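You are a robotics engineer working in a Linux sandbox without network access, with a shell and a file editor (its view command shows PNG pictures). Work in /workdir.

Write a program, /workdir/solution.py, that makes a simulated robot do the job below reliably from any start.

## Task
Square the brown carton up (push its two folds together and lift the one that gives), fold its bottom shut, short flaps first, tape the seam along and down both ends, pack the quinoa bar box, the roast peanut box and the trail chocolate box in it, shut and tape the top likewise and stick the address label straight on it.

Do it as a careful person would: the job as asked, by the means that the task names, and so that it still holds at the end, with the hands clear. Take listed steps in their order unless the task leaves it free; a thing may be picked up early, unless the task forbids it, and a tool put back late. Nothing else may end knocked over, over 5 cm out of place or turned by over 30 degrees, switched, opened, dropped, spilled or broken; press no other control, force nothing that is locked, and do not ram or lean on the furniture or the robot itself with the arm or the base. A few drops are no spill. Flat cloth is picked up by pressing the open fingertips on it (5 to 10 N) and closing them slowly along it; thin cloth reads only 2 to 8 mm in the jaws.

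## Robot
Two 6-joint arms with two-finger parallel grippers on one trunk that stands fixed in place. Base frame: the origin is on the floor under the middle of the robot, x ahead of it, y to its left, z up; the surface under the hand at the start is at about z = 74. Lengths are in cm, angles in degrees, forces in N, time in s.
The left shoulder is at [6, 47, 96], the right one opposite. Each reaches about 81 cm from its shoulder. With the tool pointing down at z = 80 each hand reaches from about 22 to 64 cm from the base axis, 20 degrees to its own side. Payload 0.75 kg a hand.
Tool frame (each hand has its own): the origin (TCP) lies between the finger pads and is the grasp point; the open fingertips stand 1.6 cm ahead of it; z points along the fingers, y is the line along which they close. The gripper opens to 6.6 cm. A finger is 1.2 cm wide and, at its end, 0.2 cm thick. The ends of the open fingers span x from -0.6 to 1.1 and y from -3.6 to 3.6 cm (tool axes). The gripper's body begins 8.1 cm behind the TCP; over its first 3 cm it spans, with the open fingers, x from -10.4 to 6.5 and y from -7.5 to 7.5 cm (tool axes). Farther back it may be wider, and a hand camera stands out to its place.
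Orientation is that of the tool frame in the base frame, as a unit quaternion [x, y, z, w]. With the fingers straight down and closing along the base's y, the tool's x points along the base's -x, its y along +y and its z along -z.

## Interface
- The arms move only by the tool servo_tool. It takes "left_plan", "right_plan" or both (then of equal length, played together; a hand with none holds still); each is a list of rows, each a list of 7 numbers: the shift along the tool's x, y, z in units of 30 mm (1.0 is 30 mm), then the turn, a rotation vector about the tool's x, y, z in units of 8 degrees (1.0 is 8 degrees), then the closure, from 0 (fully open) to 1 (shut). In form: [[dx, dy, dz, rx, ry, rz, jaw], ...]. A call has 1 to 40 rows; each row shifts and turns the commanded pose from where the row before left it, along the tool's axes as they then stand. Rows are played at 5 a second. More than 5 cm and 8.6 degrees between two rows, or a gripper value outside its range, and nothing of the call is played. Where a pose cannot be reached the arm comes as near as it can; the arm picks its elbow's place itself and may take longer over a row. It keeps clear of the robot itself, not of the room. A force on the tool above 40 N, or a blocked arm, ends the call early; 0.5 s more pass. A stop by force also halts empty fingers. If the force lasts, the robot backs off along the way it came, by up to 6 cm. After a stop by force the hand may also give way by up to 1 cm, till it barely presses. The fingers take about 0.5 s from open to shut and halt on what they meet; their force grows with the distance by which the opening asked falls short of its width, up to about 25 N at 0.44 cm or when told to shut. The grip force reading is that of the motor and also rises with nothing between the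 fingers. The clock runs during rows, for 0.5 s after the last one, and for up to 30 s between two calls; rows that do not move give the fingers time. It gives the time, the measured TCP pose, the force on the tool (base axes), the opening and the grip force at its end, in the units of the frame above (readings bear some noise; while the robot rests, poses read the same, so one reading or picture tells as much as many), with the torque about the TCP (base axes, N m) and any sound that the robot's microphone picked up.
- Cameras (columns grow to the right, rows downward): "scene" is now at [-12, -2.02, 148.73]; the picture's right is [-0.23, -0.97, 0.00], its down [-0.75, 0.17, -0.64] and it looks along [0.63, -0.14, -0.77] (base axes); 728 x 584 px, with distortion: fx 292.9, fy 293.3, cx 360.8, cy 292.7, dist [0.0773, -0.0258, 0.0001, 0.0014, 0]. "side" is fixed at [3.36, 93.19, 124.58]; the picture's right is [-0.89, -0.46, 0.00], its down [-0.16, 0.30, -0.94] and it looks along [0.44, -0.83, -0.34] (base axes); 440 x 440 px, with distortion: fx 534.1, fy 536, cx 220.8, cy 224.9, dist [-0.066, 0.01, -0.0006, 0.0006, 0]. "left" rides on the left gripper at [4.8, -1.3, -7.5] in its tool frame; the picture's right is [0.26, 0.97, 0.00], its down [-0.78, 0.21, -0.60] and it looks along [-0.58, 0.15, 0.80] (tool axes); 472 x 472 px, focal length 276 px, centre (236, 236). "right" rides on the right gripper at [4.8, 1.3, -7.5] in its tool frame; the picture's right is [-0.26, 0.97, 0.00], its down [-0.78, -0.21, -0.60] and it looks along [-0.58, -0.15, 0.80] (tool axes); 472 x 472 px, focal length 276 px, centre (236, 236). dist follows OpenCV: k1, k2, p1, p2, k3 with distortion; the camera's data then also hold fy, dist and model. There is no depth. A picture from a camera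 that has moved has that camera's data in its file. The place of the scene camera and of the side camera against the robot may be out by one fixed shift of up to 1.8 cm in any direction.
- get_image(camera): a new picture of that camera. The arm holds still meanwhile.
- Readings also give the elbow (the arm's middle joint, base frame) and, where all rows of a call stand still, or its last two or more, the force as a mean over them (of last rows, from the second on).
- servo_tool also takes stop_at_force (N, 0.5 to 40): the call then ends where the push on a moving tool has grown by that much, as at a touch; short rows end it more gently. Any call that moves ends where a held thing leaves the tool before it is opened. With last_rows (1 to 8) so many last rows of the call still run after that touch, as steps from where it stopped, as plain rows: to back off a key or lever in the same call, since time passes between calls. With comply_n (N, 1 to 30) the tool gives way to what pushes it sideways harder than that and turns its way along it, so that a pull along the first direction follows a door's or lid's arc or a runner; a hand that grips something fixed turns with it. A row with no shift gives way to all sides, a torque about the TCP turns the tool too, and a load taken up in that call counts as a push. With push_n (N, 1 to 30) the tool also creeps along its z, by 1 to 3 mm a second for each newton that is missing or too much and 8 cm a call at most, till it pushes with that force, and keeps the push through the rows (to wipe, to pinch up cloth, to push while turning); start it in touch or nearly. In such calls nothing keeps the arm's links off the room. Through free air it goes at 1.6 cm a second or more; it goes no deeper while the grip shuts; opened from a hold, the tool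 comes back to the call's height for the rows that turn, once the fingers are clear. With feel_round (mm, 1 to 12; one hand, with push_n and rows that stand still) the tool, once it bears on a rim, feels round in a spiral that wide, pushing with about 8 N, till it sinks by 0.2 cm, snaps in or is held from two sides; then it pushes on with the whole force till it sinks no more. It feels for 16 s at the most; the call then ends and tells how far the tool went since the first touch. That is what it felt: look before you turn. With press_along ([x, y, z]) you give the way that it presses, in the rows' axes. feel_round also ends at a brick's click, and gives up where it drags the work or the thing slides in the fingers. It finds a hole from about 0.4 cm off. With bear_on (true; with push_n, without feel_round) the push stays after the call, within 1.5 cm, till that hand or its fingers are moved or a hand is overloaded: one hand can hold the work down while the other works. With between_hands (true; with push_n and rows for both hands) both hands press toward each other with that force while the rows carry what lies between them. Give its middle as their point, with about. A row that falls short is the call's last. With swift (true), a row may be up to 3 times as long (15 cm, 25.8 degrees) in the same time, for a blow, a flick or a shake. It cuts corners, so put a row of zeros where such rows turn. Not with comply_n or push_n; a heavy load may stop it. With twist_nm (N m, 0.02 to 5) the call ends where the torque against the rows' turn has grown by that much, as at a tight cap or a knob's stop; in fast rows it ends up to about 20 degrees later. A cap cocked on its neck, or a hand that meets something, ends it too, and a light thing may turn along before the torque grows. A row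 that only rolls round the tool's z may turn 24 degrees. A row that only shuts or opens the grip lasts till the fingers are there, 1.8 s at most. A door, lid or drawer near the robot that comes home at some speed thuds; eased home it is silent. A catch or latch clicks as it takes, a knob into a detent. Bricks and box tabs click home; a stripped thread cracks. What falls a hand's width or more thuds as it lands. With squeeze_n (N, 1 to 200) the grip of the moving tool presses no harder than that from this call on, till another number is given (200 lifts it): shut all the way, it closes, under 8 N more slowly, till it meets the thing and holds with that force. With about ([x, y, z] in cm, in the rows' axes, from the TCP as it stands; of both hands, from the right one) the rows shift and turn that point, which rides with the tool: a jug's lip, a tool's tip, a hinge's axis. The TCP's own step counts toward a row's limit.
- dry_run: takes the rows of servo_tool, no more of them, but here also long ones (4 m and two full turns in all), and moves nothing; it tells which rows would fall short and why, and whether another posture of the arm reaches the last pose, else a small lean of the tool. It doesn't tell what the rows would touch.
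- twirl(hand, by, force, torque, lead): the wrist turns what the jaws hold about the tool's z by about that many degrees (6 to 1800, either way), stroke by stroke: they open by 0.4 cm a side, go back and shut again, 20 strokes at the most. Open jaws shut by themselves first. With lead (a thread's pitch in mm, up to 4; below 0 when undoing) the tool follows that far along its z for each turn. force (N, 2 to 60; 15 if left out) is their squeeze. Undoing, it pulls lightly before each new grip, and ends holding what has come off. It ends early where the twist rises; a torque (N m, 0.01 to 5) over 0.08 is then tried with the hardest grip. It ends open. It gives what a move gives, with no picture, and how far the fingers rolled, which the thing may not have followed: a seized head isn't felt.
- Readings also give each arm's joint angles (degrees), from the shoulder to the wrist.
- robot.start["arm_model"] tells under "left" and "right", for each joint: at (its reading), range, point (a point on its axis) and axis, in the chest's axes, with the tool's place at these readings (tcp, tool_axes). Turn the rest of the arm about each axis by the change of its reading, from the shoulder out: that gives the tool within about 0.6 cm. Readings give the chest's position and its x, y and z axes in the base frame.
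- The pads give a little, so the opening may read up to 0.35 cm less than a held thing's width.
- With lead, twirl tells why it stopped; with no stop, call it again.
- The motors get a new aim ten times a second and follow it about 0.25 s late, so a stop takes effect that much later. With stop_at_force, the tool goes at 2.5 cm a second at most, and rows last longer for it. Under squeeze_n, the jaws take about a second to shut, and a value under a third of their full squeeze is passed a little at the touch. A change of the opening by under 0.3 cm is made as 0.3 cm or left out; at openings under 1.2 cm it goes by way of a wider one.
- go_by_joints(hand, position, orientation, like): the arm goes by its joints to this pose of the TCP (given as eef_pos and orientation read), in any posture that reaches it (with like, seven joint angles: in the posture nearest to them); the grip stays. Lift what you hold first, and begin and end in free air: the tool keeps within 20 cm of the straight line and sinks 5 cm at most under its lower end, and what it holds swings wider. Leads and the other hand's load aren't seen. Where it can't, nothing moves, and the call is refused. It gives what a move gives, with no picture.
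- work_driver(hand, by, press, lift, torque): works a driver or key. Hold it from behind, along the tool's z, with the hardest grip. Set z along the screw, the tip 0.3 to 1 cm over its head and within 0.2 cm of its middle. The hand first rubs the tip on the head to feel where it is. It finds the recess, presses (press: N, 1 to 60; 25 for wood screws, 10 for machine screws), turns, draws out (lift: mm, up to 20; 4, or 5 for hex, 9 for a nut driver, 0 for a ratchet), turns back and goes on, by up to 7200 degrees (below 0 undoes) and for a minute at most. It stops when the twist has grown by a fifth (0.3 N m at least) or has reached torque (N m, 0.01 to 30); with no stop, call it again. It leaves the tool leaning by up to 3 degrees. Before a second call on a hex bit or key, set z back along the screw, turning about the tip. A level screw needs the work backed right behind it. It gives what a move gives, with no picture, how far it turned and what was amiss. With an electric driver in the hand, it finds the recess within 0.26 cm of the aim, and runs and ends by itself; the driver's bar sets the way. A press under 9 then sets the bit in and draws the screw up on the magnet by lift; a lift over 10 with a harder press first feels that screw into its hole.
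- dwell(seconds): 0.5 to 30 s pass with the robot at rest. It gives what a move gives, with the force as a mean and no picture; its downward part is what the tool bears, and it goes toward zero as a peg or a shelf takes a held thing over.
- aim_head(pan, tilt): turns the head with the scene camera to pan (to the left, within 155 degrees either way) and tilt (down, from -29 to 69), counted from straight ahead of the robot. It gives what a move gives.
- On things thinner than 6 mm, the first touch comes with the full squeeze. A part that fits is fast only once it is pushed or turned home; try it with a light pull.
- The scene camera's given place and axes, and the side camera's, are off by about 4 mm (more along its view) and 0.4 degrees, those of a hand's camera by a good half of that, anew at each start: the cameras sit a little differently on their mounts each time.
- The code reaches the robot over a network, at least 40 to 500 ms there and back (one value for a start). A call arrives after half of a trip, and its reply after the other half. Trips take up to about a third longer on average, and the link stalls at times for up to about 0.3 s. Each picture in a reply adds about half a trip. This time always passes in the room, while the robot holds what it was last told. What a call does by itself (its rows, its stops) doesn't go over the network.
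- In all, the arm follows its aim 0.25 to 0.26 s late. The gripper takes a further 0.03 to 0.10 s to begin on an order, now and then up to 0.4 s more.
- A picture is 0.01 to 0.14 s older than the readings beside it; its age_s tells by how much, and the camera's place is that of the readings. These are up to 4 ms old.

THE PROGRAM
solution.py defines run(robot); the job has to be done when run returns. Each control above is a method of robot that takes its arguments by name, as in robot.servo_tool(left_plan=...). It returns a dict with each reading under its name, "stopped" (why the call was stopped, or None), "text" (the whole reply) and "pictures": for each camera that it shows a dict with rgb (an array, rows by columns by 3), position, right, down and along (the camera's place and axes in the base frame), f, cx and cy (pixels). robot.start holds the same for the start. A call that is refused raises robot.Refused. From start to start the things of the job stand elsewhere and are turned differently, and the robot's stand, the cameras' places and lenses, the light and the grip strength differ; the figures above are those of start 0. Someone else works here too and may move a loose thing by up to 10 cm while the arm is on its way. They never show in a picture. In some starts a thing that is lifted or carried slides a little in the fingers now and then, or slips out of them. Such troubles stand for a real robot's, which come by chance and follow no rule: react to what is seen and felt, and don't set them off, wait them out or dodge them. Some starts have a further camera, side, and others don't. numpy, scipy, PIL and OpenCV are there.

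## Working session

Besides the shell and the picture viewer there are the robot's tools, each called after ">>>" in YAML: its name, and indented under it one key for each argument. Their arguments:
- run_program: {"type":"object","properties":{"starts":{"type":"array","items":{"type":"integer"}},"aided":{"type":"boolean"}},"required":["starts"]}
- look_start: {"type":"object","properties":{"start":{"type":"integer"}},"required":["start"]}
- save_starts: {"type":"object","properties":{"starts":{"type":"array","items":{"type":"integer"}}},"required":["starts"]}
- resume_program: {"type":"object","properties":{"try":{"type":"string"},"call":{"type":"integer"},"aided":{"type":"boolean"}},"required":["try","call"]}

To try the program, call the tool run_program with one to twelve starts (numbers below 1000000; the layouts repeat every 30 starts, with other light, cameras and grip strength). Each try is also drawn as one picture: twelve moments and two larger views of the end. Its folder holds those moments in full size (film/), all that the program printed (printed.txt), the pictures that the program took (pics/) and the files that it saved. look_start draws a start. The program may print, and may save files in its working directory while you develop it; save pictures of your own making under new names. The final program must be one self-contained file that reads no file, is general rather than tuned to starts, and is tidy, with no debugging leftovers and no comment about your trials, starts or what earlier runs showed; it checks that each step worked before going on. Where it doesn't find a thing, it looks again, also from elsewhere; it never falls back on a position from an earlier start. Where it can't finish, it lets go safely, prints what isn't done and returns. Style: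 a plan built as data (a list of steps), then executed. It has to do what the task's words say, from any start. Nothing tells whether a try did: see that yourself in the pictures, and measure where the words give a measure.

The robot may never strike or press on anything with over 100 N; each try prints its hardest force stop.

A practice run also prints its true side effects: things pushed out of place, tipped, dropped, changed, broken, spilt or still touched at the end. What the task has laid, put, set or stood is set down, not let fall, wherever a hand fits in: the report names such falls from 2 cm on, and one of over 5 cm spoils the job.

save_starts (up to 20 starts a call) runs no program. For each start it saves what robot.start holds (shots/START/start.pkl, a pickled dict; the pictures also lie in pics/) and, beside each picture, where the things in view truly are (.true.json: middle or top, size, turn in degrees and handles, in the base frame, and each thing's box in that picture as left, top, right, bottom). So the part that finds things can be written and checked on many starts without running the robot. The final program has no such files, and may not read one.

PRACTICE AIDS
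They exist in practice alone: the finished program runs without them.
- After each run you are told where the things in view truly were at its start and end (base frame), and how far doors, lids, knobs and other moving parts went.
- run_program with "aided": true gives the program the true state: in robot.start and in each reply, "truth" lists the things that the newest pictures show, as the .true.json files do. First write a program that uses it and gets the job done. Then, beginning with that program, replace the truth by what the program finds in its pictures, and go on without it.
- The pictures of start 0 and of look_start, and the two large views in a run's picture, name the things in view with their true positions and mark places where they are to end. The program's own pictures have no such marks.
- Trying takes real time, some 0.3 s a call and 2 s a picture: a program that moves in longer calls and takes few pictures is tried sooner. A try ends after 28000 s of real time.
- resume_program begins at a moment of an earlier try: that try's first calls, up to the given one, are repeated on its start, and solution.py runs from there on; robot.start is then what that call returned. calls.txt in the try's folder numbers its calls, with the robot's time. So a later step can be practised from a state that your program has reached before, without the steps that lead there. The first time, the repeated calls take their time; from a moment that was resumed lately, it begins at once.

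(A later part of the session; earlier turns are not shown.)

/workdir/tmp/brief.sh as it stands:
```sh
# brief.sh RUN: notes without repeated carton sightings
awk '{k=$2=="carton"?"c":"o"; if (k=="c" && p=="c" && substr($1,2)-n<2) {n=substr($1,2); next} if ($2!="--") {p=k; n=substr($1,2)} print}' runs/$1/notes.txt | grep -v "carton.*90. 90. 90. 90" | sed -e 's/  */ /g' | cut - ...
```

```bash
cd /workdir && sed -n 470,890p src/50_job.py
```

```text
        self.body.move({arm: self.route(arm, pose) for arm, pose in at(stations[0], off=3).items()})
        play(at(stations[0]), at(stations[0], squeeze), step=0.7)
        for k in range(1, len(stations), 2):
            play(*[at(place, squeeze) for place in stations[k:k + 2]], step=1.2, swing=4, free=False)
            if np.linalg.norm(self.left.tip - self.right.tip) < WIDE - 0.3:
                raise Trouble("the carton has slipped from the hands")
        play(at(stations[-1]), at(stations[-1], off=3), step=0.8, free=False)
        self.check_turned(stations[-1])

    def check_turned(self, goal):
        self.things["carton"] = goal.block()
        self.withdraw()
        if self.find_carton().axes[2] @ goal.axes[2] < 0.7:
            raise Trouble("the carton has not turned")

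    def stand_up(self):
        """Take the lying tube by its upper bottom flap and turn it so that its bottom is up."""
        body, arm, carton = self.body, self.right, self.find_carton()
        if not carton.lying:
            return
        stations = [Carton(place.middle - 4 * Y * sin(18 * k), turn(Z, np.interp(k, [3, 9], [0, -96])) @ place.axes, place.wall)
                    for k, place in enumerate(carton.way_to(self.spot("packing"), turn(Z, -90)))]
        grip = Pose(heading(carton.wall) * WIDE / 2 + vec(0, CARD / 2, DEEP / 2 + FLAP - 2.2), frame(-Z, x=X) @ turn(Y, -18), 0.0)
        first, *poses = [place.holds(grip) for place in stations[:1] + stations[3:]]
        first = first._replace(axes=turn(carton.axes[:, 0], -18) @ first.axes)      # pitched, so that the hand clears the trunk
        body.go(arm, *self.route(arm, backed(first, 5, OPEN)))
        body.go(arm, first._replace(gap=OPEN), step=1.0)
        body.go(arm, Pose(gap=0.0), squeeze_n=20)
        self.hoped = stations[-1:]
        body.go(arm, *poses, step=1.0, swing=3, free=False)
        body.go(arm, Pose(gap=OPEN), free=False)
        body.go(arm, backed(poses[-1], 5, OPEN))
        self.check_turned(stations[-1])

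    def turn_over(self):
        """Roll the carton onto an end wall and from there onto its taped bottom."""
        carton = self.find_carton()
        near = -np.sign(carton.axes[1, 1])
        upright = turn(Z, -8) @ np.diag([-near, -near, 1.0])
        if carton.axes[2, 2] > 0.7:
            self.carry(carton.way_to(self.spot("rolling"), turn(heading(82), 90) @ upright), near * 6 * X + 0.8 * Z)
        if self.carton.axes[2, 2] > -0.7:
            self.carry(self.carton.way_to(self.spot("packing"), turn(heading(82), 180) @ upright), -3.8 * Z)

    def spot(self, work):
        ahead, y = (np.interp(self.corner[0], [27, 32.5], pair) for pair in SPOTS[work])
        return vec(self.corner[0] + ahead, min(y, self.corner[1] - 25.8), 0)

    # ------------------------------------------------------------ flaps

    def upper_flaps(self, short):
        """The numbers of two upper flaps, left and right."""
        carton = self.carton
        leftward = np.array([-Y, Y, X, -X]) @ carton.axes.T @ heading(carton.seam[1] - (0 if short else 90))
        return carton.upper.argmax() + np.array([leftward.argmax(), leftward.argmin()])

    def check_flaps(self, short, angles, slack):
        """See that the flaps on the left and on the right have not stopped short of given angles."""
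        numbers = self.upper_flaps(short)
        travel, self.flaps[numbers] = angles - self.flaps[numbers], angles
        seen = self.find_carton().flaps[numbers]
        short_by = (angles - seen) * np.sign(travel)
        sprung = (slack < np.minimum(short_by, abs(travel))) & (short_by < abs(travel) + 12)
        if sprung.any() and self.attempt < 2:
            self.flaps[numbers] = np.where(sprung, seen, angles)
            raise Trouble("a flap has sprung back")

    def swing(self, spot, seam, slack):
        """Take the carton by a long flap and set it on a spot with its seam in a given direction."""
        body, (rim, yaw) = self.body, self.find_seam()
        spot, angles = at_height(self.spot(spot), rim[2]), dict(zip(("left", "right"), self.flaps[self.upper_flaps(False)]))
        if angles["right"] < 25:
            gap, holds = OPEN, [(self.right, "right", 0, 0)]
        else:       # a leaning flap is taken by its end, where the other one is not in the way
            gap, holds = 3.4, [(self.left, "right", 9, -65), (self.left, "left", 9, -65), (self.right, "left", -9, 65)]

        def miss(rim, yaw):
            return max(np.linalg.norm(rim - spot), abs(yaw - seam) / 2.4)

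        def way(arm, side, along, slant, flip, skew):
            poses = [flap_pinch(side, rim + (spot - rim) * t, yaw + (seam - yaw) * t, angles[side], flip, along, flip * slant + skew)
                     for t in np.linspace(0, 1, 7)]
            return min(reach(arm.side, poses + [backed(pose, 5) for pose in poses]), 6) - abs(skew) / 10, arm, poses

        if miss(rim, yaw) < slack - self.attempt / 2 or self.carton.flaps[self.upper_flaps(False)].min() > 70:
            return
        _, arm, poses = max((way(*hold, flip, skew) for hold, flip, skew in product(holds, (1, -1), range(-30, 31, 10))), key=lambda option: option[0])
        body.go(arm, *self.route(arm, backed(poses[0], 5, gap)))
        body.go(arm, poses[0]._replace(gap=gap), step=1.2)
        body.go(arm, Pose(gap=0.0), squeeze_n=14)
        self.hoped = [self.carton._replace(middle=spot, axes=turn(Z, seam - yaw) @ self.carton.axes)]
        body.go(arm, *[shifted(pose, 0.8 * Z) for pose in poses], poses[-1], step=1.2, swing=4, free=False)
        body.go(arm, Pose(gap=gap), free=False)
        body.go(arm, backed(poses[-1], 5, gap))
        self.withdraw(arm)
        if miss(*self.find_seam()) > slack:
            raise Trouble("the carton did not come along")

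    def bend(self, left, right):
        """Pinch each long flap, hold it at a first angle till it sets and let go at a second."""
        body, (rim, yaw) = self.body, self.find_seam()
        angles = {arm: (now, *then) for arm, now, then in zip(body.arms, self.flaps[self.upper_flaps(False)], (left, right))}

        def pinch(arm, stage, style, gap=0.0, back=0.0):
            return backed(flap_pinch(arm.side, rim, yaw, np.interp(stage, [0, 1, 2], angles[arm]), *style), back, gap)

        def room(arm, style):
            return reach(arm.side, [pinch(arm, stage, style, back=4.5 * (stage in (0, 2))) for stage in np.linspace(0, 2, 25)])

        def play(stages, gap=0.0, back=0.0, **options):
            body.move({arm: [pinch(arm, stage, styles[arm], gap, back) for stage in stages] for arm in body.arms}, **options)

        staggers = [{arm: max(((1, along), (-1, along)), key=lambda style: room(arm, style)) for arm, along in zip(body.arms, stagger)}
                    for stagger in ((7, -1), (-1, 7))]
        styles = max(staggers, key=lambda option: min(room(arm, option[arm]) for arm in body.arms))
        body.move({arm: self.route(arm, pinch(arm, 0, styles[arm], OPEN, 4.5)) for arm in body.arms})
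        play([0], OPEN, step=1.2)
        play([0], squeeze_n=200)
        play(np.linspace(0, 1, 9), step=0.8, swing=3, free=False)
        body.wait(10)
        play(np.linspace(1, 2, 4), step=0.8, swing=3, free=False)
        play([2], OPEN, free=False)
        play([2], OPEN, 4.5, step=1.5)
        self.withdraw()
        self.check_flaps(False, (left[1], right[1]), 20)

    def face_flaps(self, touches):
        """Bring the hands beside two opposite flaps; gives a function that turns {arm: stages of flap_press} into paths."""
        rim, yaw = self.find_seam()
        presses = {arm: flap_press(arm.side, rim, yaw, touch) for arm, touch in touches.items()}
        self.body.move({arm: self.route(arm, press(0, 0, 3)) for arm, press in presses.items()})
        return lambda stages: {arm: [presses[arm](*stage) for stage in way] for arm, way in stages.items()}

    def break_crease(self, paths, folding, backing, short, stance):
        """Fold one flap level against the other hand; stance gives that hand's stage for a share of the thrust."""
        rest = self.flaps[self.upper_flaps(short)[self.body.arms.index(folding)]]
        for angle in range(10, 91, 10):
            share = float(angle > rest)
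            folding.strain[0] *= np.interp(angle, [50, 70], [1, 0])      # the soft waist would shoot ahead as the flap gives
            for _ in range(3):      # a hand that falls behind loses its lever
                self.body.insist(paths({folding: [(angle, share)], backing: [stance(share * cos(angle))]}), step=0.8, swing=4)
                if np.linalg.norm(folding.lag) < 1:
                    break
            if max(np.linalg.norm(arm.lag) for arm in self.body.arms) > 2.5:
                raise Trouble("a flap is stuck")

    def fold_upright(self, paths, folding, backing, short, radius):
        """Fold one flap while the other hand backs the carton at a distance above the opposite crease."""
        self.body.move(paths({folding: [(0, 0, 2), (0, 0, 2), (0, 0)], backing: [(0, 0, 2), (0, 0, 2, radius), (0, 0, 0, radius)]}), step=0.8)
        self.break_crease(paths, folding, backing, short, lambda share: (0, share, 0, radius))

    def splay(self, attempt=None):
        """Lean the long flaps outward, so that they do not pinch the short ones; if given an attempt, only then."""
        if attempt in (None, self.attempt):
            self.swing("packing", 174, 3.5)
            self.bend((-24, -10), (-24, -10))

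    def fold_short(self, side, radius):
        """Break the crease of one short flap; the other hand backs the carton so far above its rim."""
        body = self.body
        folding, backing = body.arms if side == "left" else body.arms[::-1]
        paths = self.face_flaps({folding: HOOK, backing: PROP})
        self.fold_upright(paths, folding, backing, True, radius)
        body.wait(10)
        body.relax()
        body.move(paths({folding: [(80, 0.4), (50, 0), (50, 0, 2)],
                         backing: [(0, 0.2, 0, radius), (0, 0, 0, radius), (0, 0, 2, radius)]}), step=0.8, free=False)
        self.withdraw()
        self.check_flaps(True, (54 * (side == "left"), 54), 22)

    def set_short(self):
        """Hold both short flaps down till the fingers lie on the rim, so that they spring back to level."""
        body, paths = self.body, self.face_flaps({self.left: TUCK, self.right: TUCK})
        body.move(paths({arm: [(30, 0, 2), (60, 0, 2), (60, 0)] for arm in body.arms}), step=1.0)
        body.insist(paths({arm: [(angle, min(1, (angle - 60) / 25)) for angle in np.linspace(60, 163 + 4 * self.attempt, 10)[1:]]
                           for arm in body.arms}), step=0.8)
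        body.wait(12)
        body.relax()
        body.move(paths({arm: [(angle, 0) for angle in range(145, 94, -10)] + [(90, 0, 2)] for arm in body.arms}), step=0.8, free=False)
        self.withdraw()
        self.check_flaps(True, (88, 88), 14)

    def free_long(self):
        """If the long flaps have not given, a short one stands in their way: press those down again."""
        numbers = self.upper_flaps(False)
        if self.attempt and self.flaps[numbers].max() < 30:
            self.flaps[numbers] = 0
            self.splay()
            self.swing("folding", 91, 2.5)
            self.set_short()

    def fold_long(self):
        """Fold one long flap, which presses the short ones level, then the other; hold both till they set."""
        body = self.body
        left, right = self.flaps[self.upper_flaps(False)]
        first, second = body.arms if right < 40 and (left > 40 or self.attempt == 2) else body.arms[::-1]
        paths = self.face_flaps({first: ASTRIDE, second: POKE})
        self.fold_upright(paths, first, second, False, 3.0)
        self.flaps[self.upper_flaps(False)[body.arms.index(first)]] = 53
        body.relax()
        body.move(paths({first: [(90, 1.8)], second: [(0, 0, 1.5, 3.0), (0, 0, 1.5), (0, 0)]}), step=0.8, free=False)
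        self.break_crease(paths, second, first, False, lambda share: (90, 1.8, 0, None, share))
        body.relax()
        body.move(paths({arm: [(90, 1.4)] for arm in body.arms}), free=False)
        body.wait(12)
        body.move(paths({arm: [(90, 0), (75, 0), (60, 0), (50, 0, 0.5), (50, 0, 2.5)] for arm in body.arms}), step=0.8, free=False)
        self.withdraw()
        self.check_flaps(False, (53, 53), 17)

    # ------------------------------------------------------------ taping

    @staticmethod
    def gun_grip(gun):
        return Pose(gun.middle + gun.axes @ GUN_GRIP, frame(heading(gun.yaw, 52), y=-gun.axes[:, 1]), OPEN)

    @staticmethod
    def gun_skew(gun):
        """By how much the gun points to the left of the right arm; the wrist needs some to take it from behind."""
        return wrap(gun.yaw - yaw_of(gun.middle - SHOULDER))

    def lay_gun_ready(self):
        """If the hand cannot take the gun as it lies, bring it round by its handle."""
        for _ in range(5):
            (gun, side), home = self.find_gun(), self.home
            if side < 0 or abs(wrap(gun.yaw - home.yaw)) > 45 or np.linalg.norm(gun.middle - home.middle) > 15:
                self.fetch_gun(gun, side)
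            elif self.gun_skew(gun) < min(13, self.gun_skew(home) - 4) or reach("right", [self.gun_grip(gun)]) < 1:
                way = [Block(gun.middle + (home.middle - gun.middle) * t, gun.yaw + wrap(home.yaw - gun.yaw) * t, GUN) for t in np.linspace(0, 1.05, 4)]
                self.lead_gun([handle_grip(place.middle + place.axes @ vec(-6, -1.8, 0.3), place.yaw, 85) for place in way])
            else:
                return
        raise Trouble("the tape gun does not lie ready to hand")

    def fetch_gun(self, gun, side):
        """Lift a fallen gun by the end of its handle till it hangs, stand it on its nose and lay it down at home, hub up."""
        home, handle = self.home, gun.middle + gun.axes @ vec(-8.5, -1.8 * side, 0)
        spot = vec(48, home.middle[1], TABLE)
        facing = home.yaw + wrap(gun.yaw + 90 * (1 - side) - home.yaw)
        laying = (0, 31, 40), (0, 24, 40), (-5, 21, 48), (-9, 17, 62), (-9, 11, 76), (-6, 3.5, 80)      # ahead, up, pitch

        def way(flip, pitch, laps):
            stations = [(handle, facing, pitch), (handle + 4 * Z, facing, pitch)]
            stations += [(spot + 31 * Z, yaw, 90) for yaw in np.linspace(facing + 360 * laps, home.yaw, 7)]
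            stations += [(spot + home.axes @ vec(ahead, 0, up), home.yaw, slope) for ahead, up, slope in laying]
            return [handle_grip(*station, flip) for station in stations + [(home.middle + home.axes @ vec(-10, -1.8, 0.6), home.yaw, 80)]]

        def room(poses):
            joints = np.array([inverse("right", *pose[:2]) for pose in poses])
            return (min(reach("right", poses + [backed(poses[0], 6)]), 15) - abs(np.diff(joints, axis=0)).max() / 10
                    + 10 * min(clearance(poses[:2], self.others("gun") + [TABLETOP]), 1) - 20 * poses[0].axes[2, 2])

        poses = max((way(*style) for style in product((1, -1), range(50, 131, 10), (0, 1, -1))), key=room)
        self.lead_gun(poses if reach("right", poses[:2]) > 3 else max(self.gun_pulls(gun, side), key=room))

    @staticmethod
    def gun_pulls(gun, side):
        """Ways to draw a far gun nearer: by its handle, or with the fingertips pressed on its roll."""
        out, roll = yaw_of(gun.middle - SHOULDER), gun.middle + gun.axes @ vec(4, 0, 1.2)
        for pitch in (40, 50, 65):
            grips = [Pose(gun.middle + gun.axes @ vec(along, -1.8 * side, 0.7), frame(heading(out, pitch), y=flip * gun.axes[:, 1]), 0.0)
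                     for along, flip in product((-13.5, -6.5), (1, -1))]
            for grip in grips + [tip_pose(roll, frame(heading(out, pitch), x=-Z), 0.0)]:
                yield [grip, shifted(grip, -12 * heading(out))]

    def lead_gun(self, poses):
        """Grip the gun's handle at the first of some poses and let go at the last."""
        body, arm = self.body, self.right
        body.go(arm, *self.route(arm, backed(poses[0], 6, OPEN)))
        body.go(arm, poses[0]._replace(gap=OPEN), step=1.0)
        body.go(arm, Pose(gap=0.0), squeeze_n=200)
        body.go(arm, *poses, step=1.0, swing=3, free=False)
        body.go(arm, Pose(gap=OPEN), Pose(), backed(poses[-1], 6, OPEN), free=False)
        self.withdraw(arm)

    def gun_lift(self, gun):
        """Joint angles with the gun just above a place, nose down low over the table, and raised to clear the carton."""
        nose_down = frame(heading(30, 48), x=-Z)
        return [inverse("right", *shifted(self.gun_grip(gun), 4.5 * Z)[:2]),
                *[inverse("right", vec(self.corner[0] + 21, y, z), nose_down) for y, z in ((-48, 99), (-40, 115))]]

    def gun_approach(self, gun):
        """Joint angles with the open hand high above the gun, and just behind its handle."""
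        grip = self.gun_grip(gun)
        q = inverse("right", *backed(grip, 7)[:2])
        return np.r_[inverse("right", grip.p + vec(-5, 0, 22.5), grip.axes)[:3], q[3:]], q

    def take_gun(self):
        body, arm, (gun, _) = self.body, self.right, self.find_gun()
        body.go(arm, *arm.through(self.gun_approach(gun)[0]))
        view = self.look(arm)
        gun = fit_gun(view, within(view, gun._replace(size=gun.size + vec(20, 20, 0)))) or gun
        grip = self.gun_grip(gun)
        body.go(arm, *arm.through(self.gun_approach(gun)[1]))
        body.go(arm, grip, step=1.0)
        body.go(arm, Pose(gap=0.0), squeeze_n=200)
        if abs(arm.opening - 2.2) > 0.5:
            raise Trouble("the tape gun is not in the hand")
        self.put_back[arm] = self.put_gun
        self.gun_hold = grip.axes.T @ gun.axes @ turn(Y, 10)        # it tips till its handle meets the palm
        arm.lever = self.gun_hold @ (ROLLER - GUN_GRIP)
        body.go(arm, *arm.through(*self.gun_lift(gun)), step=2, free=False)

    def put_gun(self):
        body, arm, grip = self.body, self.right, self.gun_grip(self.home)
        low = self.carton.seam[0][2] + 8 - (arm.pose.p + arm.pose.axes @ arm.lever)[2]
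        if low > 1:
            body.go(arm, self.raised(arm, arm.pose, hand_points(arm.pose)[:, 2].min() + low), step=1.5)
        body.go(arm, *arm.through(*self.gun_lift(self.home)[::-1]), step=2)
        body.go(arm, grip._replace(gap=0.0), step=0.5, free=False)
        arm.lever = Z * TIP
        self.put_back.pop(arm, None)
        body.go(arm, grip._replace(gap=0.0), Pose(gap=OPEN), Pose(), backed(grip, 7), step=1.5, free=False)
        body.go(arm, *arm.through(self.gun_approach(self.home)[0]))
        self.things["gun"] = self.home
        self.withdraw(arm)

    def tape(self):
        """Tape the seam and down both ends; the left hand holds the flaps and the carton down."""
        if self.fresh_tape:
            return
        body, left, (rim, yaw) = self.body, self.left, self.find_seam()
        body.go(left, *self.route(left, straddle(rim, yaw, 6), rim[2] + 7))
        body.go(left, straddle(rim, yaw, 3.5, 4), straddle(rim, yaw, 0, 10), straddle(rim, yaw, 0, 19), step=0.7)
        if not self.glance(self.look()) or left.lag[2] < -1.5:
            raise Trouble("the flaps are not held shut")
        self.take_gun()
        run = TapeRun(self)
        run.far_half()
        body.go(left, straddle(rim, yaw), straddle(rim, yaw, 3), steady(rim, yaw, 3), steady(rim, yaw), steady(rim, yaw, 0, 19), step=1.0, free=False)
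        run.near_half()
        self.flaps[self.carton.upper], self.fresh_tape = 90, True
        body.go(left, steady(rim, yaw), steady(rim, yaw, 4), free=False)
        self.withdraw(left)
        self.put_gun()

    def check_tape(self):
        """Look at the seam and the near end, and with the right hand at the seam and the far end."""
        self.fresh_tape = False
        arm, (rim, yaw) = self.right, self.find_seam()
        way, across = heading(yaw), heading(yaw + 90)
        spots = rim + TAPE_SPOTS @ [way, Z]
        near = taped(self.look(), spots[2:], across)
        self.body.go(arm, *self.route(arm, Pose(rim - 18 * way + 3 * Z, frame(-Z + 0.25 * X + 0.13 * way, x=-way), OPEN)))
        far = taped(self.look(arm), spots[:-2], across)
        self.withdraw(arm)
        if not np.r_[far[:2], far[2:] | near[:-2], near[-2:]].all():
            raise Trouble("the tape has gaps")

    # ------------------------------------------------------------ the label

    def patch(self, across=3.1):
        """A place of the label's size on the carton's top, so far left of the seam."""
        rim, yaw = self.carton.seam
        return Block(rim + heading(yaw - 90) * across + 0.45 * Z, yaw - 180, LABEL)

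    def label_skew(self):
        """The room that the left hand has to peel and lay the label, and the turn of the hand that gives the most."""
        def room(skew):
            grips = [label_grip(where, skew, up, 3.0) for where in (self.things["label"], self.patch()) for up in (0, 4, 11)]
            poses = grips + [backed(grip, 4) for grip in grips[::3]]
            return min(reach("left", poses) / 3, clearance(poses[:3] + poses[6:7], self.others("label", "feeder")), 1.8) - abs(skew) / 100

        return max((room(skew), skew) for skew in range(-20, 75, 3))

    def nudge(self):
        """Push the shut carton a little away from the label's feeder."""
        arm, (rim, yaw) = self.left, self.carton.seam
        beside = steady(rim + 4.5 * heading(yaw - 90), yaw, -2.8)
        self.body.go(arm, *self.route(arm, beside))
        self.body.go(arm, shifted(beside, 5.3 * heading(yaw + 90)), beside, step=0.8)
        self.withdraw(arm)
        self.find_seam()

    def stick_label(self):
        """Peel the label off its feeder and lay it along the seam; the right hand holds it while the left lets go, then smooths it."""
        body, left, right = self.body, self.left, self.right
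        self.find_seam()
        if self.attempt and self.is_labelled():
            return
        label = self.find_label()
        if self.label_skew()[0] < 0.6 and self.carton.middle[0] > self.corner[0] + 8:
            self.nudge()
        _, skew = self.label_skew()
        body.go(left, *self.route(left, backed(label_grip(label, skew, 0, 3.0), 4)))
        body.go(left, label_grip(label, skew, 0, 3.0), step=0.8)
        body.go(left, Pose(gap=0.0), squeeze_n=200)
        body.go(left, *[label_grip(label, skew, up) for up in (1, 2, 3, 4, 5, 6.5, 11)], step=0.6, swing=3, free=False)
        body.go(left, *left.leg(left.pose, label_grip(self.patch(), skew, 10)), step=2)
        view = self.look()
        if (stayed := self.label_in(view)) and np.linalg.norm(stayed.middle - label.middle) < 1.5:
            raise Trouble("the label has stayed on its feeder")
        self.glance(view, 8)
        patch, seam = self.patch(), self.carton.seam[1]

        def press(along, force=0.0, up=0.0):
            return tip_pose(patch.middle + patch.axes[:, 0] * along + Z * (0.2 + up), frame(heading(seam, 70), x=-Z), 4.0, -Z * force)

        def dabs(*places):
            return [press(along, force, up) for along in places for force, up in ((0, 0.7), (0, 0), (8, 0), (8, 0), (0, 0))]

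        body.go(left, *[label_grip(patch, skew, up) for up in (6.5, 5, 4)], step=0.6, swing=3)
        body.go(left, *[label_grip(patch, skew, up) for up in (3, 2, 1, 0.2)], step=0.4, swing=3, free=False)
        body.go(right, *self.route(right, press(4.9, 0, 3)))
        body.go(right, *dabs(4.9, 3.5, 2.1, 0.7)[:-1], step=0.6)
        loose, out = label_grip(patch, skew, 0.5, 1.2), 3 * heading(seam)
        body.go(left, loose, Pose(), free=False)
        body.go(left, shifted(loose, out), step=0.4, free=False)
        body.go(left, shifted(backed(loose, 5), 2 * Z + out), free=False)
        body.go(right, press(0.7), press(0.7, 0, 0.7), *dabs(-0.7, -2.1, -3.5, -4.9), press(-4.9, 0, 3), step=0.6, free=False)
        self.withdraw()
        if not self.is_labelled():
            raise Trouble("the label is not on the carton")

    def is_labelled(self):
        return paler(self.look(), self.patch(), self.patch(-4.5))
```

```bash
cd /workdir && cat src/10_geo.py src/20_arm.py src/60_tape.py src/80_plan.py
```

```text
"""Make up, pack, tape and label a carton with two arms.

Lengths are in cm and angles in degrees, in the base frame.  The job is the list of steps in plan().
"""
import re
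from collections import namedtuple
from contextlib import suppress
from functools import partial
from itertools import product

import cv2
import numpy as np
from scipy.optimize import least_squares, minimize
from scipy.spatial.transform import Rotation

X, Y, Z = np.eye(3)
TABLE = 74.0


class Trouble(Exception):
    """A step did not work."""


# ---------------------------------------------------------------- geometry

def vec(*values):
    return np.array(values, float)


def unit(v):
    return v / np.linalg.norm(v, axis=-1, keepdims=True)


def sin(angle):
    return np.sin(np.radians(angle))


def cos(angle):
    return np.cos(np.radians(angle))


def wrap(angle, period=360):
    return (angle + period / 2) % period - period / 2


def turn(axis, angle=1.0):
    """Rotation about a unit axis by an angle, or by a rotation vector."""
    return cv2.Rodrigues(np.radians(np.asarray(axis, float) * angle))[0]


def turn_of(matrix):
    return np.degrees(Rotation.from_matrix(matrix).as_rotvec())


def heading(yaw, down=0.0):
    return vec(cos(yaw) * cos(down), sin(yaw) * cos(down), -sin(down))


def yaw_of(v):
    return float(np.degrees(np.arctan2(v[1], v[0])))


def frame(z, x=None, y=None):
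    """Tool axes from the direction of the fingers and a hint for one other axis."""
    z = unit(z)
    y = unit(np.cross(z, x) if y is None else y - z * (y @ z))
    return np.column_stack([np.cross(y, z), y, z])


def at_height(p, z):
    return vec(p[0], p[1], z)


# ---------------------------------------------------------------- arm model

SHOULDER = vec(6, -47, 96)
UPPER, UPPER_BEND, FORE, HAND = np.hypot(5.955, 30), np.degrees(np.arctan2(5.955, 30)), 30.0, 19.97
LOWEST, HIGHEST = vec(-170, -100, 24, -165, 8, -168), vec(170, 67, 172, 165, 121, 168)
FLANGE = np.array([[0, 0, 1.0], [0, 1, 0], [-1, 0, 0]])
MIRROR = {"left": np.diag([1.0, -1, 1]), "right": np.eye(3)}
FRICTION = vec(0.09, 0.73, 0.49, 0.22, 0.23, 0.2)      # degrees by which each joint trails its aim
SAG = vec(0, 0.023, 0.0143, 0.059, 0.03, 0)            # degrees per cm of the hand's lever
GIVE = vec(7.2, 2.2, 2.6, 5, 2, 30) / 1000             # degrees per N cm
STRAIN = vec(3, 1.5, 1.5, 0, 0, 0)                     # most degrees of wind-up against a lag
STRAIGHT = 48                                          # elbow angle below which friction reads as a large force
OPEN = 6.6
TIP = 1.6                                              # fingertips ahead of the tool centre


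def linkage(q):
    """Tool pose, joint axes and joint places of the right arm."""
    waist = turn(Z, q[0])
    elbow = SHOULDER + waist @ turn(Y, q[1] + UPPER_BEND) @ Z * UPPER
    fore = waist @ turn(Y, q[1] + q[2] - 90)
    wrist = elbow + fore @ X * FORE
    rolled = fore @ turn(X, q[3])
    bent = rolled @ turn(Y, q[4])
    axes = bent @ turn(X, q[5]) @ FLANGE
    return (wrist + axes[:, 2] * HAND, axes, np.array([Z, waist @ Y, waist @ Y, fore @ X, rolled @ Y, bent @ X]),
            np.array([SHOULDER, SHOULDER, elbow, wrist, wrist, wrist]))


def forward(side, q):
    p, axes = linkage(q)[:2]
    return MIRROR[side] @ p, MIRROR[side] @ axes @ MIRROR[side]


def inverse(side, p, axes):
    """Joint angles for a tool pose, with the elbow up and the wrist bent down."""
    p, axes = MIRROR[side] @ p, MIRROR[side] @ axes @ MIRROR[side]
    wrist = p - axes[:, 2] * HAND - SHOULDER
    span = min(np.linalg.norm(wrist), UPPER + FORE - 1e-6)
    lean = np.arctan2(np.hypot(wrist[0], wrist[1]), wrist[2])
    lean -= np.arccos((UPPER ** 2 + span ** 2 - FORE ** 2) / (2 * UPPER * span))
    bend = np.pi - np.arccos((UPPER ** 2 + FORE ** 2 - span ** 2) / (2 * UPPER * FORE))
    q = vec(yaw_of(wrist), np.degrees(lean) - UPPER_BEND, np.degrees(bend) + UPPER_BEND)
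    w = (turn(Z, q[0]) @ turn(Y, q[1] + q[2] - 90)).T @ axes @ FLANGE.T
    return np.r_[q, np.degrees([np.arctan2(w[1, 0], -w[2, 0]), np.arccos(np.clip(w[0, 0], -1, 1)),
                                np.arctan2(w[0, 1], w[0, 2])])]


def margin(side, p, axes):
    """Degrees left to the nearest joint limit; negative where the pose is out of reach."""
    q = inverse(side, p, axes)
    return float(min((q - LOWEST).min(), (HIGHEST - q).min()))


def sag(q):
    """How far the joints yield to the weight of the hand."""
    p, axes, spindles, places = linkage(q)
    return SAG * (np.cross(p - 12 * axes[:, 2] - places, -Z) * spindles).sum(1)


# A waypoint: tool centre, tool axes, opening (None keeps each as it is) and the force to bear with.
Pose = namedtuple("Pose", "p axes gap push", defaults=(None, None, None, np.zeros(3)))


def tip_pose(tip, axes, gap=None, push=np.zeros(3)):
    return Pose(tip - axes[:, 2] * TIP, axes, gap, push)


class Arm:
    """One arm in true coordinates; zero errors, friction and sag are allowed for in what it is told."""

    def __init__(self, side, reading):
        self.side = side
        self.zero = np.zeros(6)         # true minus read joint angles
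        self.mount = np.zeros(6)        # shift and turn of the hand camera on its mount
        self.drift = np.zeros(6)        # direction in which each joint last moved
        self.lever = Z * TIP            # where a push acts, in the tool's axes
        self.read(reading)
        self.gap = OPEN if self.opening > OPEN - 0.4 else 0.0
        self.settle()

    def read(self, reading):
        self.q = np.delete(reading[self.side + "_joint angles"], 2)
        self.opening = reading[self.side + "_opening"]
        self.force = np.array(reading[self.side + "_force"])

    @property
    def pose(self):
        return Pose(*forward(self.side, self.q + self.zero), self.gap)

    @property
    def tip(self):
        return self.pose.p + self.pose.axes[:, 2] * TIP

    @property
    def lag(self):
        """How far the point where the tool bears is held back from its goal."""
        return self.goal.p - self.pose.p + (self.goal.axes - self.pose.axes) @ self.lever

    def aim_for(self, q):
        return forward(self.side, q + FRICTION * self.drift - sag(q))

    def settle(self):
        """Take the present pose as the goal; true while nothing but a carried load acts on the tool."""
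        self.goal, self.aim, self.strain = self.pose, self.aim_for(self.q), np.zeros(6)

    def joints_for(self, pose):
        """Joint angles of a pose, wound up so far that the soft joints bear its push."""
        q = inverse(self.side, pose.p, pose.axes)
        spindles, places = linkage(q)[2:]
        point, push = MIRROR[self.side] @ (pose.p + pose.axes @ self.lever), MIRROR[self.side] @ pose.push
        return q + self.strain + GIVE * (np.cross(point - places, push) * spindles).sum(1)

    def stiffen(self, normal=None):
        """Wind the joints up by what they lag, against a force that was not foreseen; not along a given normal."""
        q = inverse(self.side, *self.goal[:2])
        if normal is None:
            self.strain = np.clip(self.strain + 0.8 * (q - self.q - self.zero) * (STRAIN > 0), -STRAIN, STRAIN)
        else:
            short = inverse(self.side, self.goal.p + self.lag - normal * (self.lag @ normal), self.goal.axes) - q
            self.strain = np.clip(self.strain + 0.7 * short, -STRAIN[0], STRAIN[0])

    def row(self, pose):
        q = self.joints_for(pose)
        self.drift = np.clip(self.drift + (q - self.joints_for(self.goal)) / 0.15, -1, 1)
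        (p0, axes0), (p1, axes1) = self.aim, self.aim_for(q - self.zero)
        self.goal, self.aim, self.gap = pose, (p1, axes1), pose.gap
        return [*map(float, axes0.T @ (p1 - p0) / 3), *map(float, turn_of(axes0.T @ axes1) / 8), 1 - pose.gap / OPEN]

    def through(self, *stops):
        """Waypoints that take the joints evenly from one set of angles to the next."""
        stops = [inverse(self.side, *self.pose[:2]), *stops]
        return [Pose(*forward(self.side, q)) for a, b in zip(stops, stops[1:])
                for q in np.linspace(a, b, int(abs(b - a).max() / 6) + 2)[1:]]

    def leg(self, start, end):
        """Waypoints between two poses: on a straight line if the joints can follow it, else joint by joint."""
        q0, q1 = inverse(self.side, *start[:2]), inverse(self.side, *end[:2])
        count = int(max(abs(q1 - q0).max() / 12, np.linalg.norm(end.p - start.p) / 6)) + 2
        shares, spin = np.linspace(0, 1, count + 1), turn_of(start.axes.T @ end.axes)
        curved = [Pose(*forward(self.side, q0 + (q1 - q0) * t), end.gap) for t in shares]
        straight = [Pose(start.p + (end.p - start.p) * t, start.axes @ turn(spin, t) if np.linalg.norm(spin) < 20 else pose.axes, end.gap)
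                    for t, pose in zip(shares, curved)]
        joints = np.array([inverse(self.side, *pose[:2]) for pose in straight])
        fits = reach(self.side, straight) > min(reach(self.side, [start, end]) - 1, 0) and abs(np.diff(joints, axis=0)).max() < 30
        return (straight if fits else curved)[1:-1] + [end]


class Body:
    """Moves one or both arms through waypoints."""

    def __init__(self, robot):
        self.robot, self.sounds, self.stirred = robot, "", True
        self.left, self.right = self.arms = Arm("left", robot.start), Arm("right", robot.start)

    def move(self, paths, step=3.0, swing=6.0, free=True, alarms=2, **options):
        """Play {arm: waypoints} in step with each other.  Give free=False for a move that begins in contact.

        The move goes on after so many false alarms of force from a nearly straight arm.
        """
        for arm in paths:
            if free:
                arm.settle()
        tracks = {arm: [arm.goal] for arm in paths}
        for k in range(max(map(len, paths.values()))):
            legs = {}
            for arm, path in paths.items():
                a, b = tracks[arm][-1], path[min(k, len(path) - 1)]
                b = Pose(*(old if new is None else new for old, new in zip(a, b)))
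                legs[arm] = a, b, turn_of(a.axes.T @ b.axes)
            count = int(max(max(np.linalg.norm(b.p - a.p) / step, np.linalg.norm(w) / swing,
                                np.linalg.norm(b.push - a.push) / 3) for a, b, w in legs.values()) + 0.95) or 1
            for arm, (a, b, w) in legs.items():
                tracks[arm] += [Pose(a.p + (b.p - a.p) * t, a.axes @ turn(w, t), b.gap, a.push + (b.push - a.push) * t)
                                for t in np.arange(1, count + 1) / count]
        for arm, track in tracks.items():
            if reach(arm.side, track) < min(reach(arm.side, [arm.pose, arm.goal]) - 1, -2.5):
                raise Trouble(f"the {arm.side} arm cannot reach that far")
        for k in range(1, len(next(iter(tracks.values()))), 40):
            plans = {arm.side + "_plan": [arm.row(pose) for pose in track[k:k + 40]] for arm, track in tracks.items()}
            elbows = {arm: arm.q[2] for arm in paths}
            stopped = self.note(self.robot.servo_tool(**plans, **options))["stopped"]
            if stopped:
                rest = {arm: [arm.goal] for arm in self.arms}
                for arm in self.arms:
                    arm.settle()
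                alarm = re.search(r"row (\d+) \((\w+) hand\): the force", stopped)
                if not (alarm and alarms and any(arm.side == alarm[2] and min(elbows[arm], arm.q[2]) < STRAIGHT for arm in paths)):
                    raise Trouble("the move was stopped: " + stopped)
                rest.update({arm: track[k + int(alarm[1]) - 1:] or track[-1:] for arm, track in tracks.items()})
                return self.move(rest, min(step, 1.0), swing, alarms=alarms - 1, **options)

    def insist(self, paths, normal=None, **options):
        """Play waypoints one by one, each time making up for the lag so far."""
        for stage in zip(*paths.values()):
            self.move({arm: [pose] for arm, pose in zip(paths, stage)}, free=False, **options)
            for arm in paths:
                arm.stiffen(normal)

    def relax(self):
        for arm in self.arms:
            arm.strain = np.zeros(6)

    def go(self, arm, *path, **options):
        self.move({arm: path}, **options)

    def fly(self, goals):
        """Take {arm: pose} through free air."""
        self.move({arm: arm.leg(arm.pose, pose) for arm, pose in goals.items()})

    def wait(self, seconds):
        self.note(self.robot.dwell(seconds=seconds))

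    def note(self, reply):
        for arm in self.arms:
            arm.read(reply)
        self.sounds, self.stirred = self.sounds + str(reply.get("heard") or ""), True
        return reply



class TapeRun:
    """One run of the tape gun: up the far wall, along the seam and down the near wall."""

    def __init__(self, job):
        self.job, self.body, self.arm = job, job.body, job.right
        self.trim = 0.0     # sideways correction that has proved to lay tape
        self.sink = 0.0     # how far below its goal the roller should ride to press hard enough

    def roll(self, along, up, lean, facing=0, force=0.0):
        """The hand's pose with the roller on a spot of the seam's line and the gun leaning toward its way."""
        rim, yaw = self.job.carton.seam
        way, side = heading(yaw), heading(yaw + 90)
        normal, ahead = Z * cos(facing) + way * sin(facing), -Z * cos(lean) - way * sin(lean)
        axes = np.column_stack([ahead, np.cross(side, ahead), side]) @ self.job.gun_hold.T
        roller = rim + way * along + side * self.trim + Z * (CARD + up) + normal * ROLLER_RADIUS
        return Pose(roller - axes @ self.arm.lever, axes, 0.0, -normal * force)

    def go(self, *spots, step=0.5):
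        self.body.go(self.arm, *[self.roll(*spot) for spot in spots], step=step, swing=4, free=False)

    def steer(self, *spots):
        self.body.insist({self.arm: [self.roll(*spot) for spot in spots]}, normal=Z, step=0.5, swing=4)

    def gauge(self, least=5.5, bare=False):
        """See how the gun sits in the hand and where the carton stands; tells whether the gun showed clearly.

        Unless the gun is bare, the tape that trails from the roller hides all but its sideways shift.
        """
        job, arm, hand, view = self.job, self.arm, self.arm.pose, self.job.look()
        axes = hand.axes @ job.gun_hold
        middle, axes, clarity = fit_held_gun(view, hand.p + hand.axes @ arm.lever - axes @ ROLLER, axes)
        if clarity > least:
            shift = (middle + axes @ ROLLER - hand.p - hand.axes @ arm.lever) @ axes * vec(bare, bare, 1)
            job.gun_hold = hand.axes.T @ axes if bare else job.gun_hold @ turn(Y, -np.degrees(shift[2] / (ROLLER - GUN_GRIP)[0]))
            arm.lever = arm.lever + job.gun_hold @ shift
        job.glance(view)
        return clarity > 3

    def tries(self, rips=1):
        """Counts the tries of a stroke, the later ones a little to either side, till the tape has been heard to unroll."""
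        trim, self.body.sounds = self.trim, ""
        for again, self.trim in enumerate([trim] + sorted((0, -0.9, 0.9), key=lambda other: abs(other - trim))):
            yield again
            if self.body.sounds.count("rip") >= rips:
                return
        self.trim = trim

    def on_wall(self, out, lean, start, stop, least):
        """Roll over an end wall with no more force than it takes, since that force pries the grip open."""
        def spot(up, force=0.0):
            return END * out, up, lean, 90 * out, force

        self.go(spot(start))
        for force in range(least, 14, 2):
            self.go(spot(start, force))
            if "rip" in self.body.sounds:
                self.body.sounds = "rip"        # the stroke has to unroll tape too, however many presses did
                break
        self.go(spot(start, force + 1), spot(stop, force + 1), spot(stop), step=0.3)

    @staticmethod
    def on_top(along, up=0.0, force=0.0):
        return along, up, np.interp(along, [-10, -3, 4, 9, 11], [0, 8, 20, 36, 42]), 0, force

    def touch_down(self, along):
        self.steer(*[self.on_top(along, 0.8)] * 2)
        self.gauge()
        self.steer(*[self.on_top(along, 0.8)] * 2)
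        self.sink = np.clip(self.arm.lag[2] + 0.75, -0.4, 0.45)
        self.go(self.on_top(along), self.on_top(along, 0, 12))
        self.press_on(along)

    def press_on(self, along):
        """Roll on along the top; how deep the hand sinks there tells where the roller truly is."""
        self.steer(self.on_top(along, 0, 12))
        if along < 9:
            self.arm.lever = self.arm.lever + self.arm.pose.axes[2] * np.clip(self.arm.lag[2] - self.sink, -0.3, 0.5)

    def along_top(self, *stations):
        for start, stop in zip(stations, stations[1:]):
            for again in self.tries():
                if again:
                    self.go(self.on_top(stop), self.on_top(stop, 0.8))
                    self.touch_down(max(start - 1, -10.2))
                self.press_on(stop + 0.5 * (again > 0 and stop < 9))

    def far_half(self):
        for lean in range(-25, 0, 4):
            above = (-END - 2.5, 3, lean + 10, -90)
            if inverse("right", *self.roll(*above)[:2])[2] > STRAIGHT - 5:
                break
        self.body.go(self.arm, *self.arm.through(inverse("right", *self.roll(*above)[:2])))
        for again in self.tries(2):
            self.go(above, step=1.0)
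            if not self.gauge(bare="rip" not in self.body.sounds):
                raise Trouble("the tape gun has shifted in the hand")
            self.go(above, (-END - 2, -4.2, lean, -90), step=1.5)
            self.on_wall(-1, lean, -4.2, -0.5, 10 if again else 9)
        self.go((-END - 0.5, 1.8, lean / 2, -90))
        self.touch_down(-10.2)
        self.along_top(-10.2, -7.6, -5.2, -2.8)

    def near_half(self):
        self.gauge()
        self.along_top(-2.8, -0.3, 2.3, 4.9, 7.5, 10.1)
        self.trim += 0.5        # the tape's pull draws the soft waist aside
        self.go((END - 0.5, 0, 44, 0, 4), (END + 1.2, 0, 50))
        self.steer(*[(END + 0.8, 0, 56, 90)] * 2)
        for again in self.tries(2):
            self.go((END + 0.5, -1.9, 62, 90))
            self.body.relax()
            if again:
                self.gauge(1.5)
            self.on_wall(1, 62, -1.9, -5.7, 9 if again else 7)
        self.cut()
        self.go((END + 3, -4, 36, 90), (END + 3, 6, 25, 90), (0, 8, 10), step=1.5)

    def cut(self):
        """Tip the gun till its blade meets the wall and the tape is heard to part."""
        self.body.sounds = ""
        for force in (5, 8, 11):
            self.go((END, -4.4, 50, 90), (END + 0.4, -4, 34, 90, force), (END + 0.4, -4, 36, 90))
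            if "snap" in self.body.sounds:
                break


# ---------------------------------------------------------------- the plan

def closing(end):
    """The steps that shut and tape the carton's upper end."""
    to_fold, to_tape = (Job.swing, "folding", 91, 2.5), (Job.swing, "taping", 138)
    return [
        (f"fold the {end}'s right short flap", [(Job.splay, 2), to_fold, (Job.fold_short, "right", 3.0)]),
        (f"fold the {end}'s left short flap", [(Job.splay, 2), to_fold, (Job.fold_short, "left", -0.8)]),
        (f"press the {end}'s short flaps down", [to_fold, (Job.set_short,)]),
        (f"turn the carton for taping the {end}", [(*to_tape, 2.0)]),
        (f"fold the {end}'s long flaps", [(Job.free_long,), (*to_tape, 2.8), (Job.fold_long,)]),
        (f"tape the {end}", [(*to_tape, 2.8), (Job.lay_gun_ready,), (Job.tape,), (Job.check_tape,)]),
    ]


def plan():
    """The steps: what each achieves, and its actions.  An action checks its result, and a step that fails is begun again."""
    quinoa, peanut, chocolate = "quinoa bar box", "roast peanut box", "trail chocolate box"
    to_pack = (Job.swing, "packing", 174, 2.5)
    return [
        ("line up the cameras with the arms", [(Job.calibrate,)]),
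        ("find the things", [(Job.take_stock,)]),
        *[(f"move the {name} out of the way", [(Job.set_aside, name, ahead, inset)])
          for name, ahead, inset in ((peanut, 5, 4.3), (quinoa, 14.5, 5), (chocolate, 24, 6))],
        ("square the carton up", [(Job.draw_flat,), (Job.open_flat,), (Job.square_up,)]),
        ("stand it bottom up", [(Job.stand_up,)]),
        ("splay the bottom's long flaps", [(Job.splay,)]),
        *closing("bottom"),
        ("turn the carton over", [(Job.turn_over,)]),
        ("spread the top flaps", [to_pack, (Job.bend, (-58, -33), (-72, -41))]),
        *[(f"pack the {name}", [to_pack, (Job.pack, name, *place)])
          for name, *place in ((quinoa, 4.0, 0.7, 180, 13), (peanut, -2.4, 0.7, 180, -9), (chocolate, 1.4, 4.6, 90, 0))],
        ("raise the top flaps", [to_pack, (Job.bend, (6, -10), (10, -10))]),
        *closing("top"),
        ("stick the address label on", [(Job.stick_label,)]),
    ]


def carry_out(job, actions):
    """Try a step up to four times; gives None once it has worked, else the last trouble."""
    troubles, last = (Trouble, job.robot.Refused), None
    for job.attempt in range(4):
        try:
            for action, *arguments in actions:
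                action(job, *arguments)
            return None
        except troubles as trouble:
            last = trouble
        for _ in range(3):
            with suppress(*troubles):
                job.retreat()
                break
    return last


def run(robot):
    job, steps = Job(robot), plan()
    for number, (_, actions) in enumerate(steps):
        trouble = carry_out(job, actions)
        if trouble is not None:
            print(f"Stopped because {trouble}.  Not done: {'; '.join(what for what, _ in steps[number:])}.")
            return
    print("The carton is packed, taped and labelled.")
```

```bash
cd /workdir && sh tmp/brief.sh 114_start354 | tail -25; ls runs/114_start354/*.png | tail -20; echo; sh tmp/brief.sh 114_start73 | tail -15; ls runs/114_start73/*.png | tail -24
```

```text
#134 -- 8 fold the bottom's right short flap
#142 carton [43.9 -8.6 86.5] yaw 90 wall 88 q 0.55 [-10. -10. 0. -2.] T [51.1, -9.2, 86.6] 90.0 90
#154 hold L lag[ 0.1 -0.3 0.5] F[ 1. -1. 0.] R lag[-0.1 0. 0.1] F[-0. -1. 6.] T [51.1, -8.8, 86.6] 90.0 90 rb=3 lb=88 fb=-9 bb=-9 lw=88 rw=88
#158 carton [43.9 -8.3 86.5] yaw 91 wall 90 q 0.60 [-10. -10. 2. 52.] T [51.2, -9.0, 86.6] 90.0 90
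#158 -- 9 fold the bottom's left short flap
#170 hold L lag[-0.3 -0.3 0.3] F[0. 1. 5.] R lag[0. 0. 0.2] F[-1. -2. 3.] T [51.2, -8.5, 86.6] 91.0 90 lb=62 rb=90 lw=89 fb=-8 bb=-9 rw=89
#174 carton [43.9 -8.2 86.5] yaw 91 wall 89 q 0.67 [-10. -9. 56. 54.] T [51.2, -8.5, 86.6] 91.0 90
#174 -- 10 press the bottom's short flaps down
#186 hold L lag[ 0.3 0.4 -0.2] F[ 6. -14. 3.] R lag[-0.1 -0.5 -0.3] F[4. 8. 5.] T [51.0, -8.3, 86.6] 91.0 90 rb=151 lb=152 rw=89 lw=89 fb=-8 bb=-9 bt=
#190 carton [43.8 -8. 86.5] yaw 92 wall 89 q 0.68 [-10. -10. 84. 90.] T [51.0, -8.3, 86.6] 91.0 90
#190 -- 11 turn the carton for taping the bottom
#198 carton [ 41.7 -12.3 86.5] yaw 138 wall 88 q 0.60 [ -6. -10. 17. 96.] T [46.5, -7.0, 86.6] 138.0 90 bb=-9
#198 -- 12 fold the bottom's long flaps
#225 hold L lag[-0.1 -0.1 -0.2] F[-2. 2. 14.] R lag[0.1 0. 0.1] F[-0. -0. 1.] T [46.5, -6.8, 86.6] 138.0 90 fb=90 bb=90 rb=91 lb=92 lw=88 rw=88
#229 carton [ 41.7 -11.8 86.5] yaw 139 wall 87 q 0.62 [54. 51. 88. 92.] T [46.7, -6.6, 86.6] 138.0 90
#229 -- 13 tape the bottom
#243 (-13.8, 3.0, -15.0, -90.0) roller [-15.1 -0. 3.2] true [-15.2 3.5 3.8] [-6. -1. -5.] 2.18 
#244 gauge [-0.3 0.1 2.5] q 11
#245 TROUBLE the move was stopped: stopped in row 8 (right hand): the held thing left the tool; the commanded pose is now the measured one [('new', 'r
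#252 carton [ 41.4 -11.8 86.5] yaw 139 wall 87 q 0.63 [55. 53. 89. 94.] T [46.1, -6.5, 86.6] 138.0 90
#260 TROUBLE the tape gun was not found [('carry_out', 'action(job, *arguments)'), ('lay_gun_ready', '(gun, side), home = self.find_gun(), self.home')
#267 carton [ 41.3 -11.7 86.5] yaw 139 wall 86 q 0.62 [55. 50. 88. 92.] T [46.1, -6.5, 86.6] 138.0 90
#275 TROUBLE the tape gun was not found [('carry_out', 'action(job, *arguments)'), ('lay_gun_ready', '(gun, side), home = self.find_gun(), self.home')
#282 carton [ 41.3 -11.7 86.5] yaw 139 wall 86 q 0.62 [54. 51. 88. 93.] T [46.1, -6.5, 86.6] 138.0 90
#290 TROUBLE the tape gun was not found [('carry_out', 'action(job, *arguments)'), ('lay_gun_ready', '(gun, side), home = self.find_gun(), self.home')
runs/114_start354/246strouble.png
runs/114_start354/252s.png
runs/114_start354/253s.png
runs/114_start354/254s.png
runs/114_start354/256l.png
runs/114_start354/259r.png
runs/114_start354/261strouble.png
runs/114_start354/267s.png
runs/114_start354/268s.png
runs/114_start354/269s.png
runs/114_start354/271l.png
runs/114_start354/274r.png
runs/114_start354/276strouble.png
runs/114_start354/282s.png
runs/114_start354/283s.png
runs/114_start354/284s.png
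runs/114_start354/286l.png
runs/114_start354/289r.png
runs/114_start354/291strouble.png
runs/114_start354/film.png

#534 (11.3, -5.7, 62.0, 90.0, 0.0) 0.9 roller [12.5 0.8 -6.4] true [15. 2.2 -8.3] [ 1. 1. -6.] 2.39 
#535 (11.8, -1.9, 62.0, 90.0) roller [12.8 0.1 -2.9] true [15.5 1.3 -4.8] [-0. 1. -7.] 2.39 
#536 gauge [ 0.7 -0.1 0.8] q 4
#537 (11.3, -1.9, 62.0, 90.0, 0.0) roller [12.2 0.1 -2.9] true [14.8 0.9 -4.9] [ 0. 5. -7.] 2.39 
#538 (11.3, -1.9, 62.0, 90.0, 9.0) roller [10.8 0.2 -2.9] true [13.3 0.8 -5. ] [-4. 7. -4.] 2.39 rip
#539 (11.3, -5.7, 62.0, 90.0, 0.0) roller [12.5 -0.1 -6.3] true [15.2 0.5 -8.5] [-0. 2. -6.] 2.39 snap, rip
#540 (11.8, -4.0, 36.0, 90.0) roller [12.8 0.2 -4.2] true [15.8 0.8 -5. ] [-1. -5. -4.] 2.39 
#541 (11.8, -4.0, 36.0, 90.0) roller [12.8 0.1 -4.3] true [16.2 0.7 -5.1] [-0. -5. -3.] 2.39 snap
#542 (0.0, 8.0, 10.0) roller [-0.2 0.2 8.9] true [ 2. -2. 9.3] [ 1. 0. -6.] 2.33 
#554 taped [1 1 1 1 1 1 1 1 1 1 1 1 1]
#556 taped [1 1 1 1 1 1 1 1 1 1 1 1 1]
#557 -- 26 stick the address label on
#566 TROUBLE the address label was not found [('carry_out', 'action(job, *arguments)'), ('stick_label', 'label = self.find_label()'), ('find_label', '
#582 TROUBLE the address label was not found [('carry_out', 'action(job, *arguments)'), ('stick_label', 'label = self.find_label()'), ('find_label', '
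#598 TROUBLE the address label was not found [('carry_out', 'action(job, *arguments)'), ('stick_label', 'label = self.find_label()'), ('find_label', '
runs/114_start73/556r.png
runs/114_start73/558s.png
runs/114_start73/559s.png
runs/114_start73/560s.png
runs/114_start73/562l.png
runs/114_start73/565r.png
runs/114_start73/567strouble.png
runs/114_start73/573s.png
runs/114_start73/574s.png
runs/114_start73/575s.png
runs/114_start73/576s.png
runs/114_start73/578l.png
runs/114_start73/581r.png
runs/114_start73/583strouble.png
runs/114_start73/589s.png
runs/114_start73/590s.png
runs/114_start73/591s.png
runs/114_start73/592s.png
runs/114_start73/594l.png
runs/114_start73/597r.png
runs/114_start73/599strouble.png
runs/114_start73/605s.png
runs/114_start73/606s.png
runs/114_start73/film.png
```

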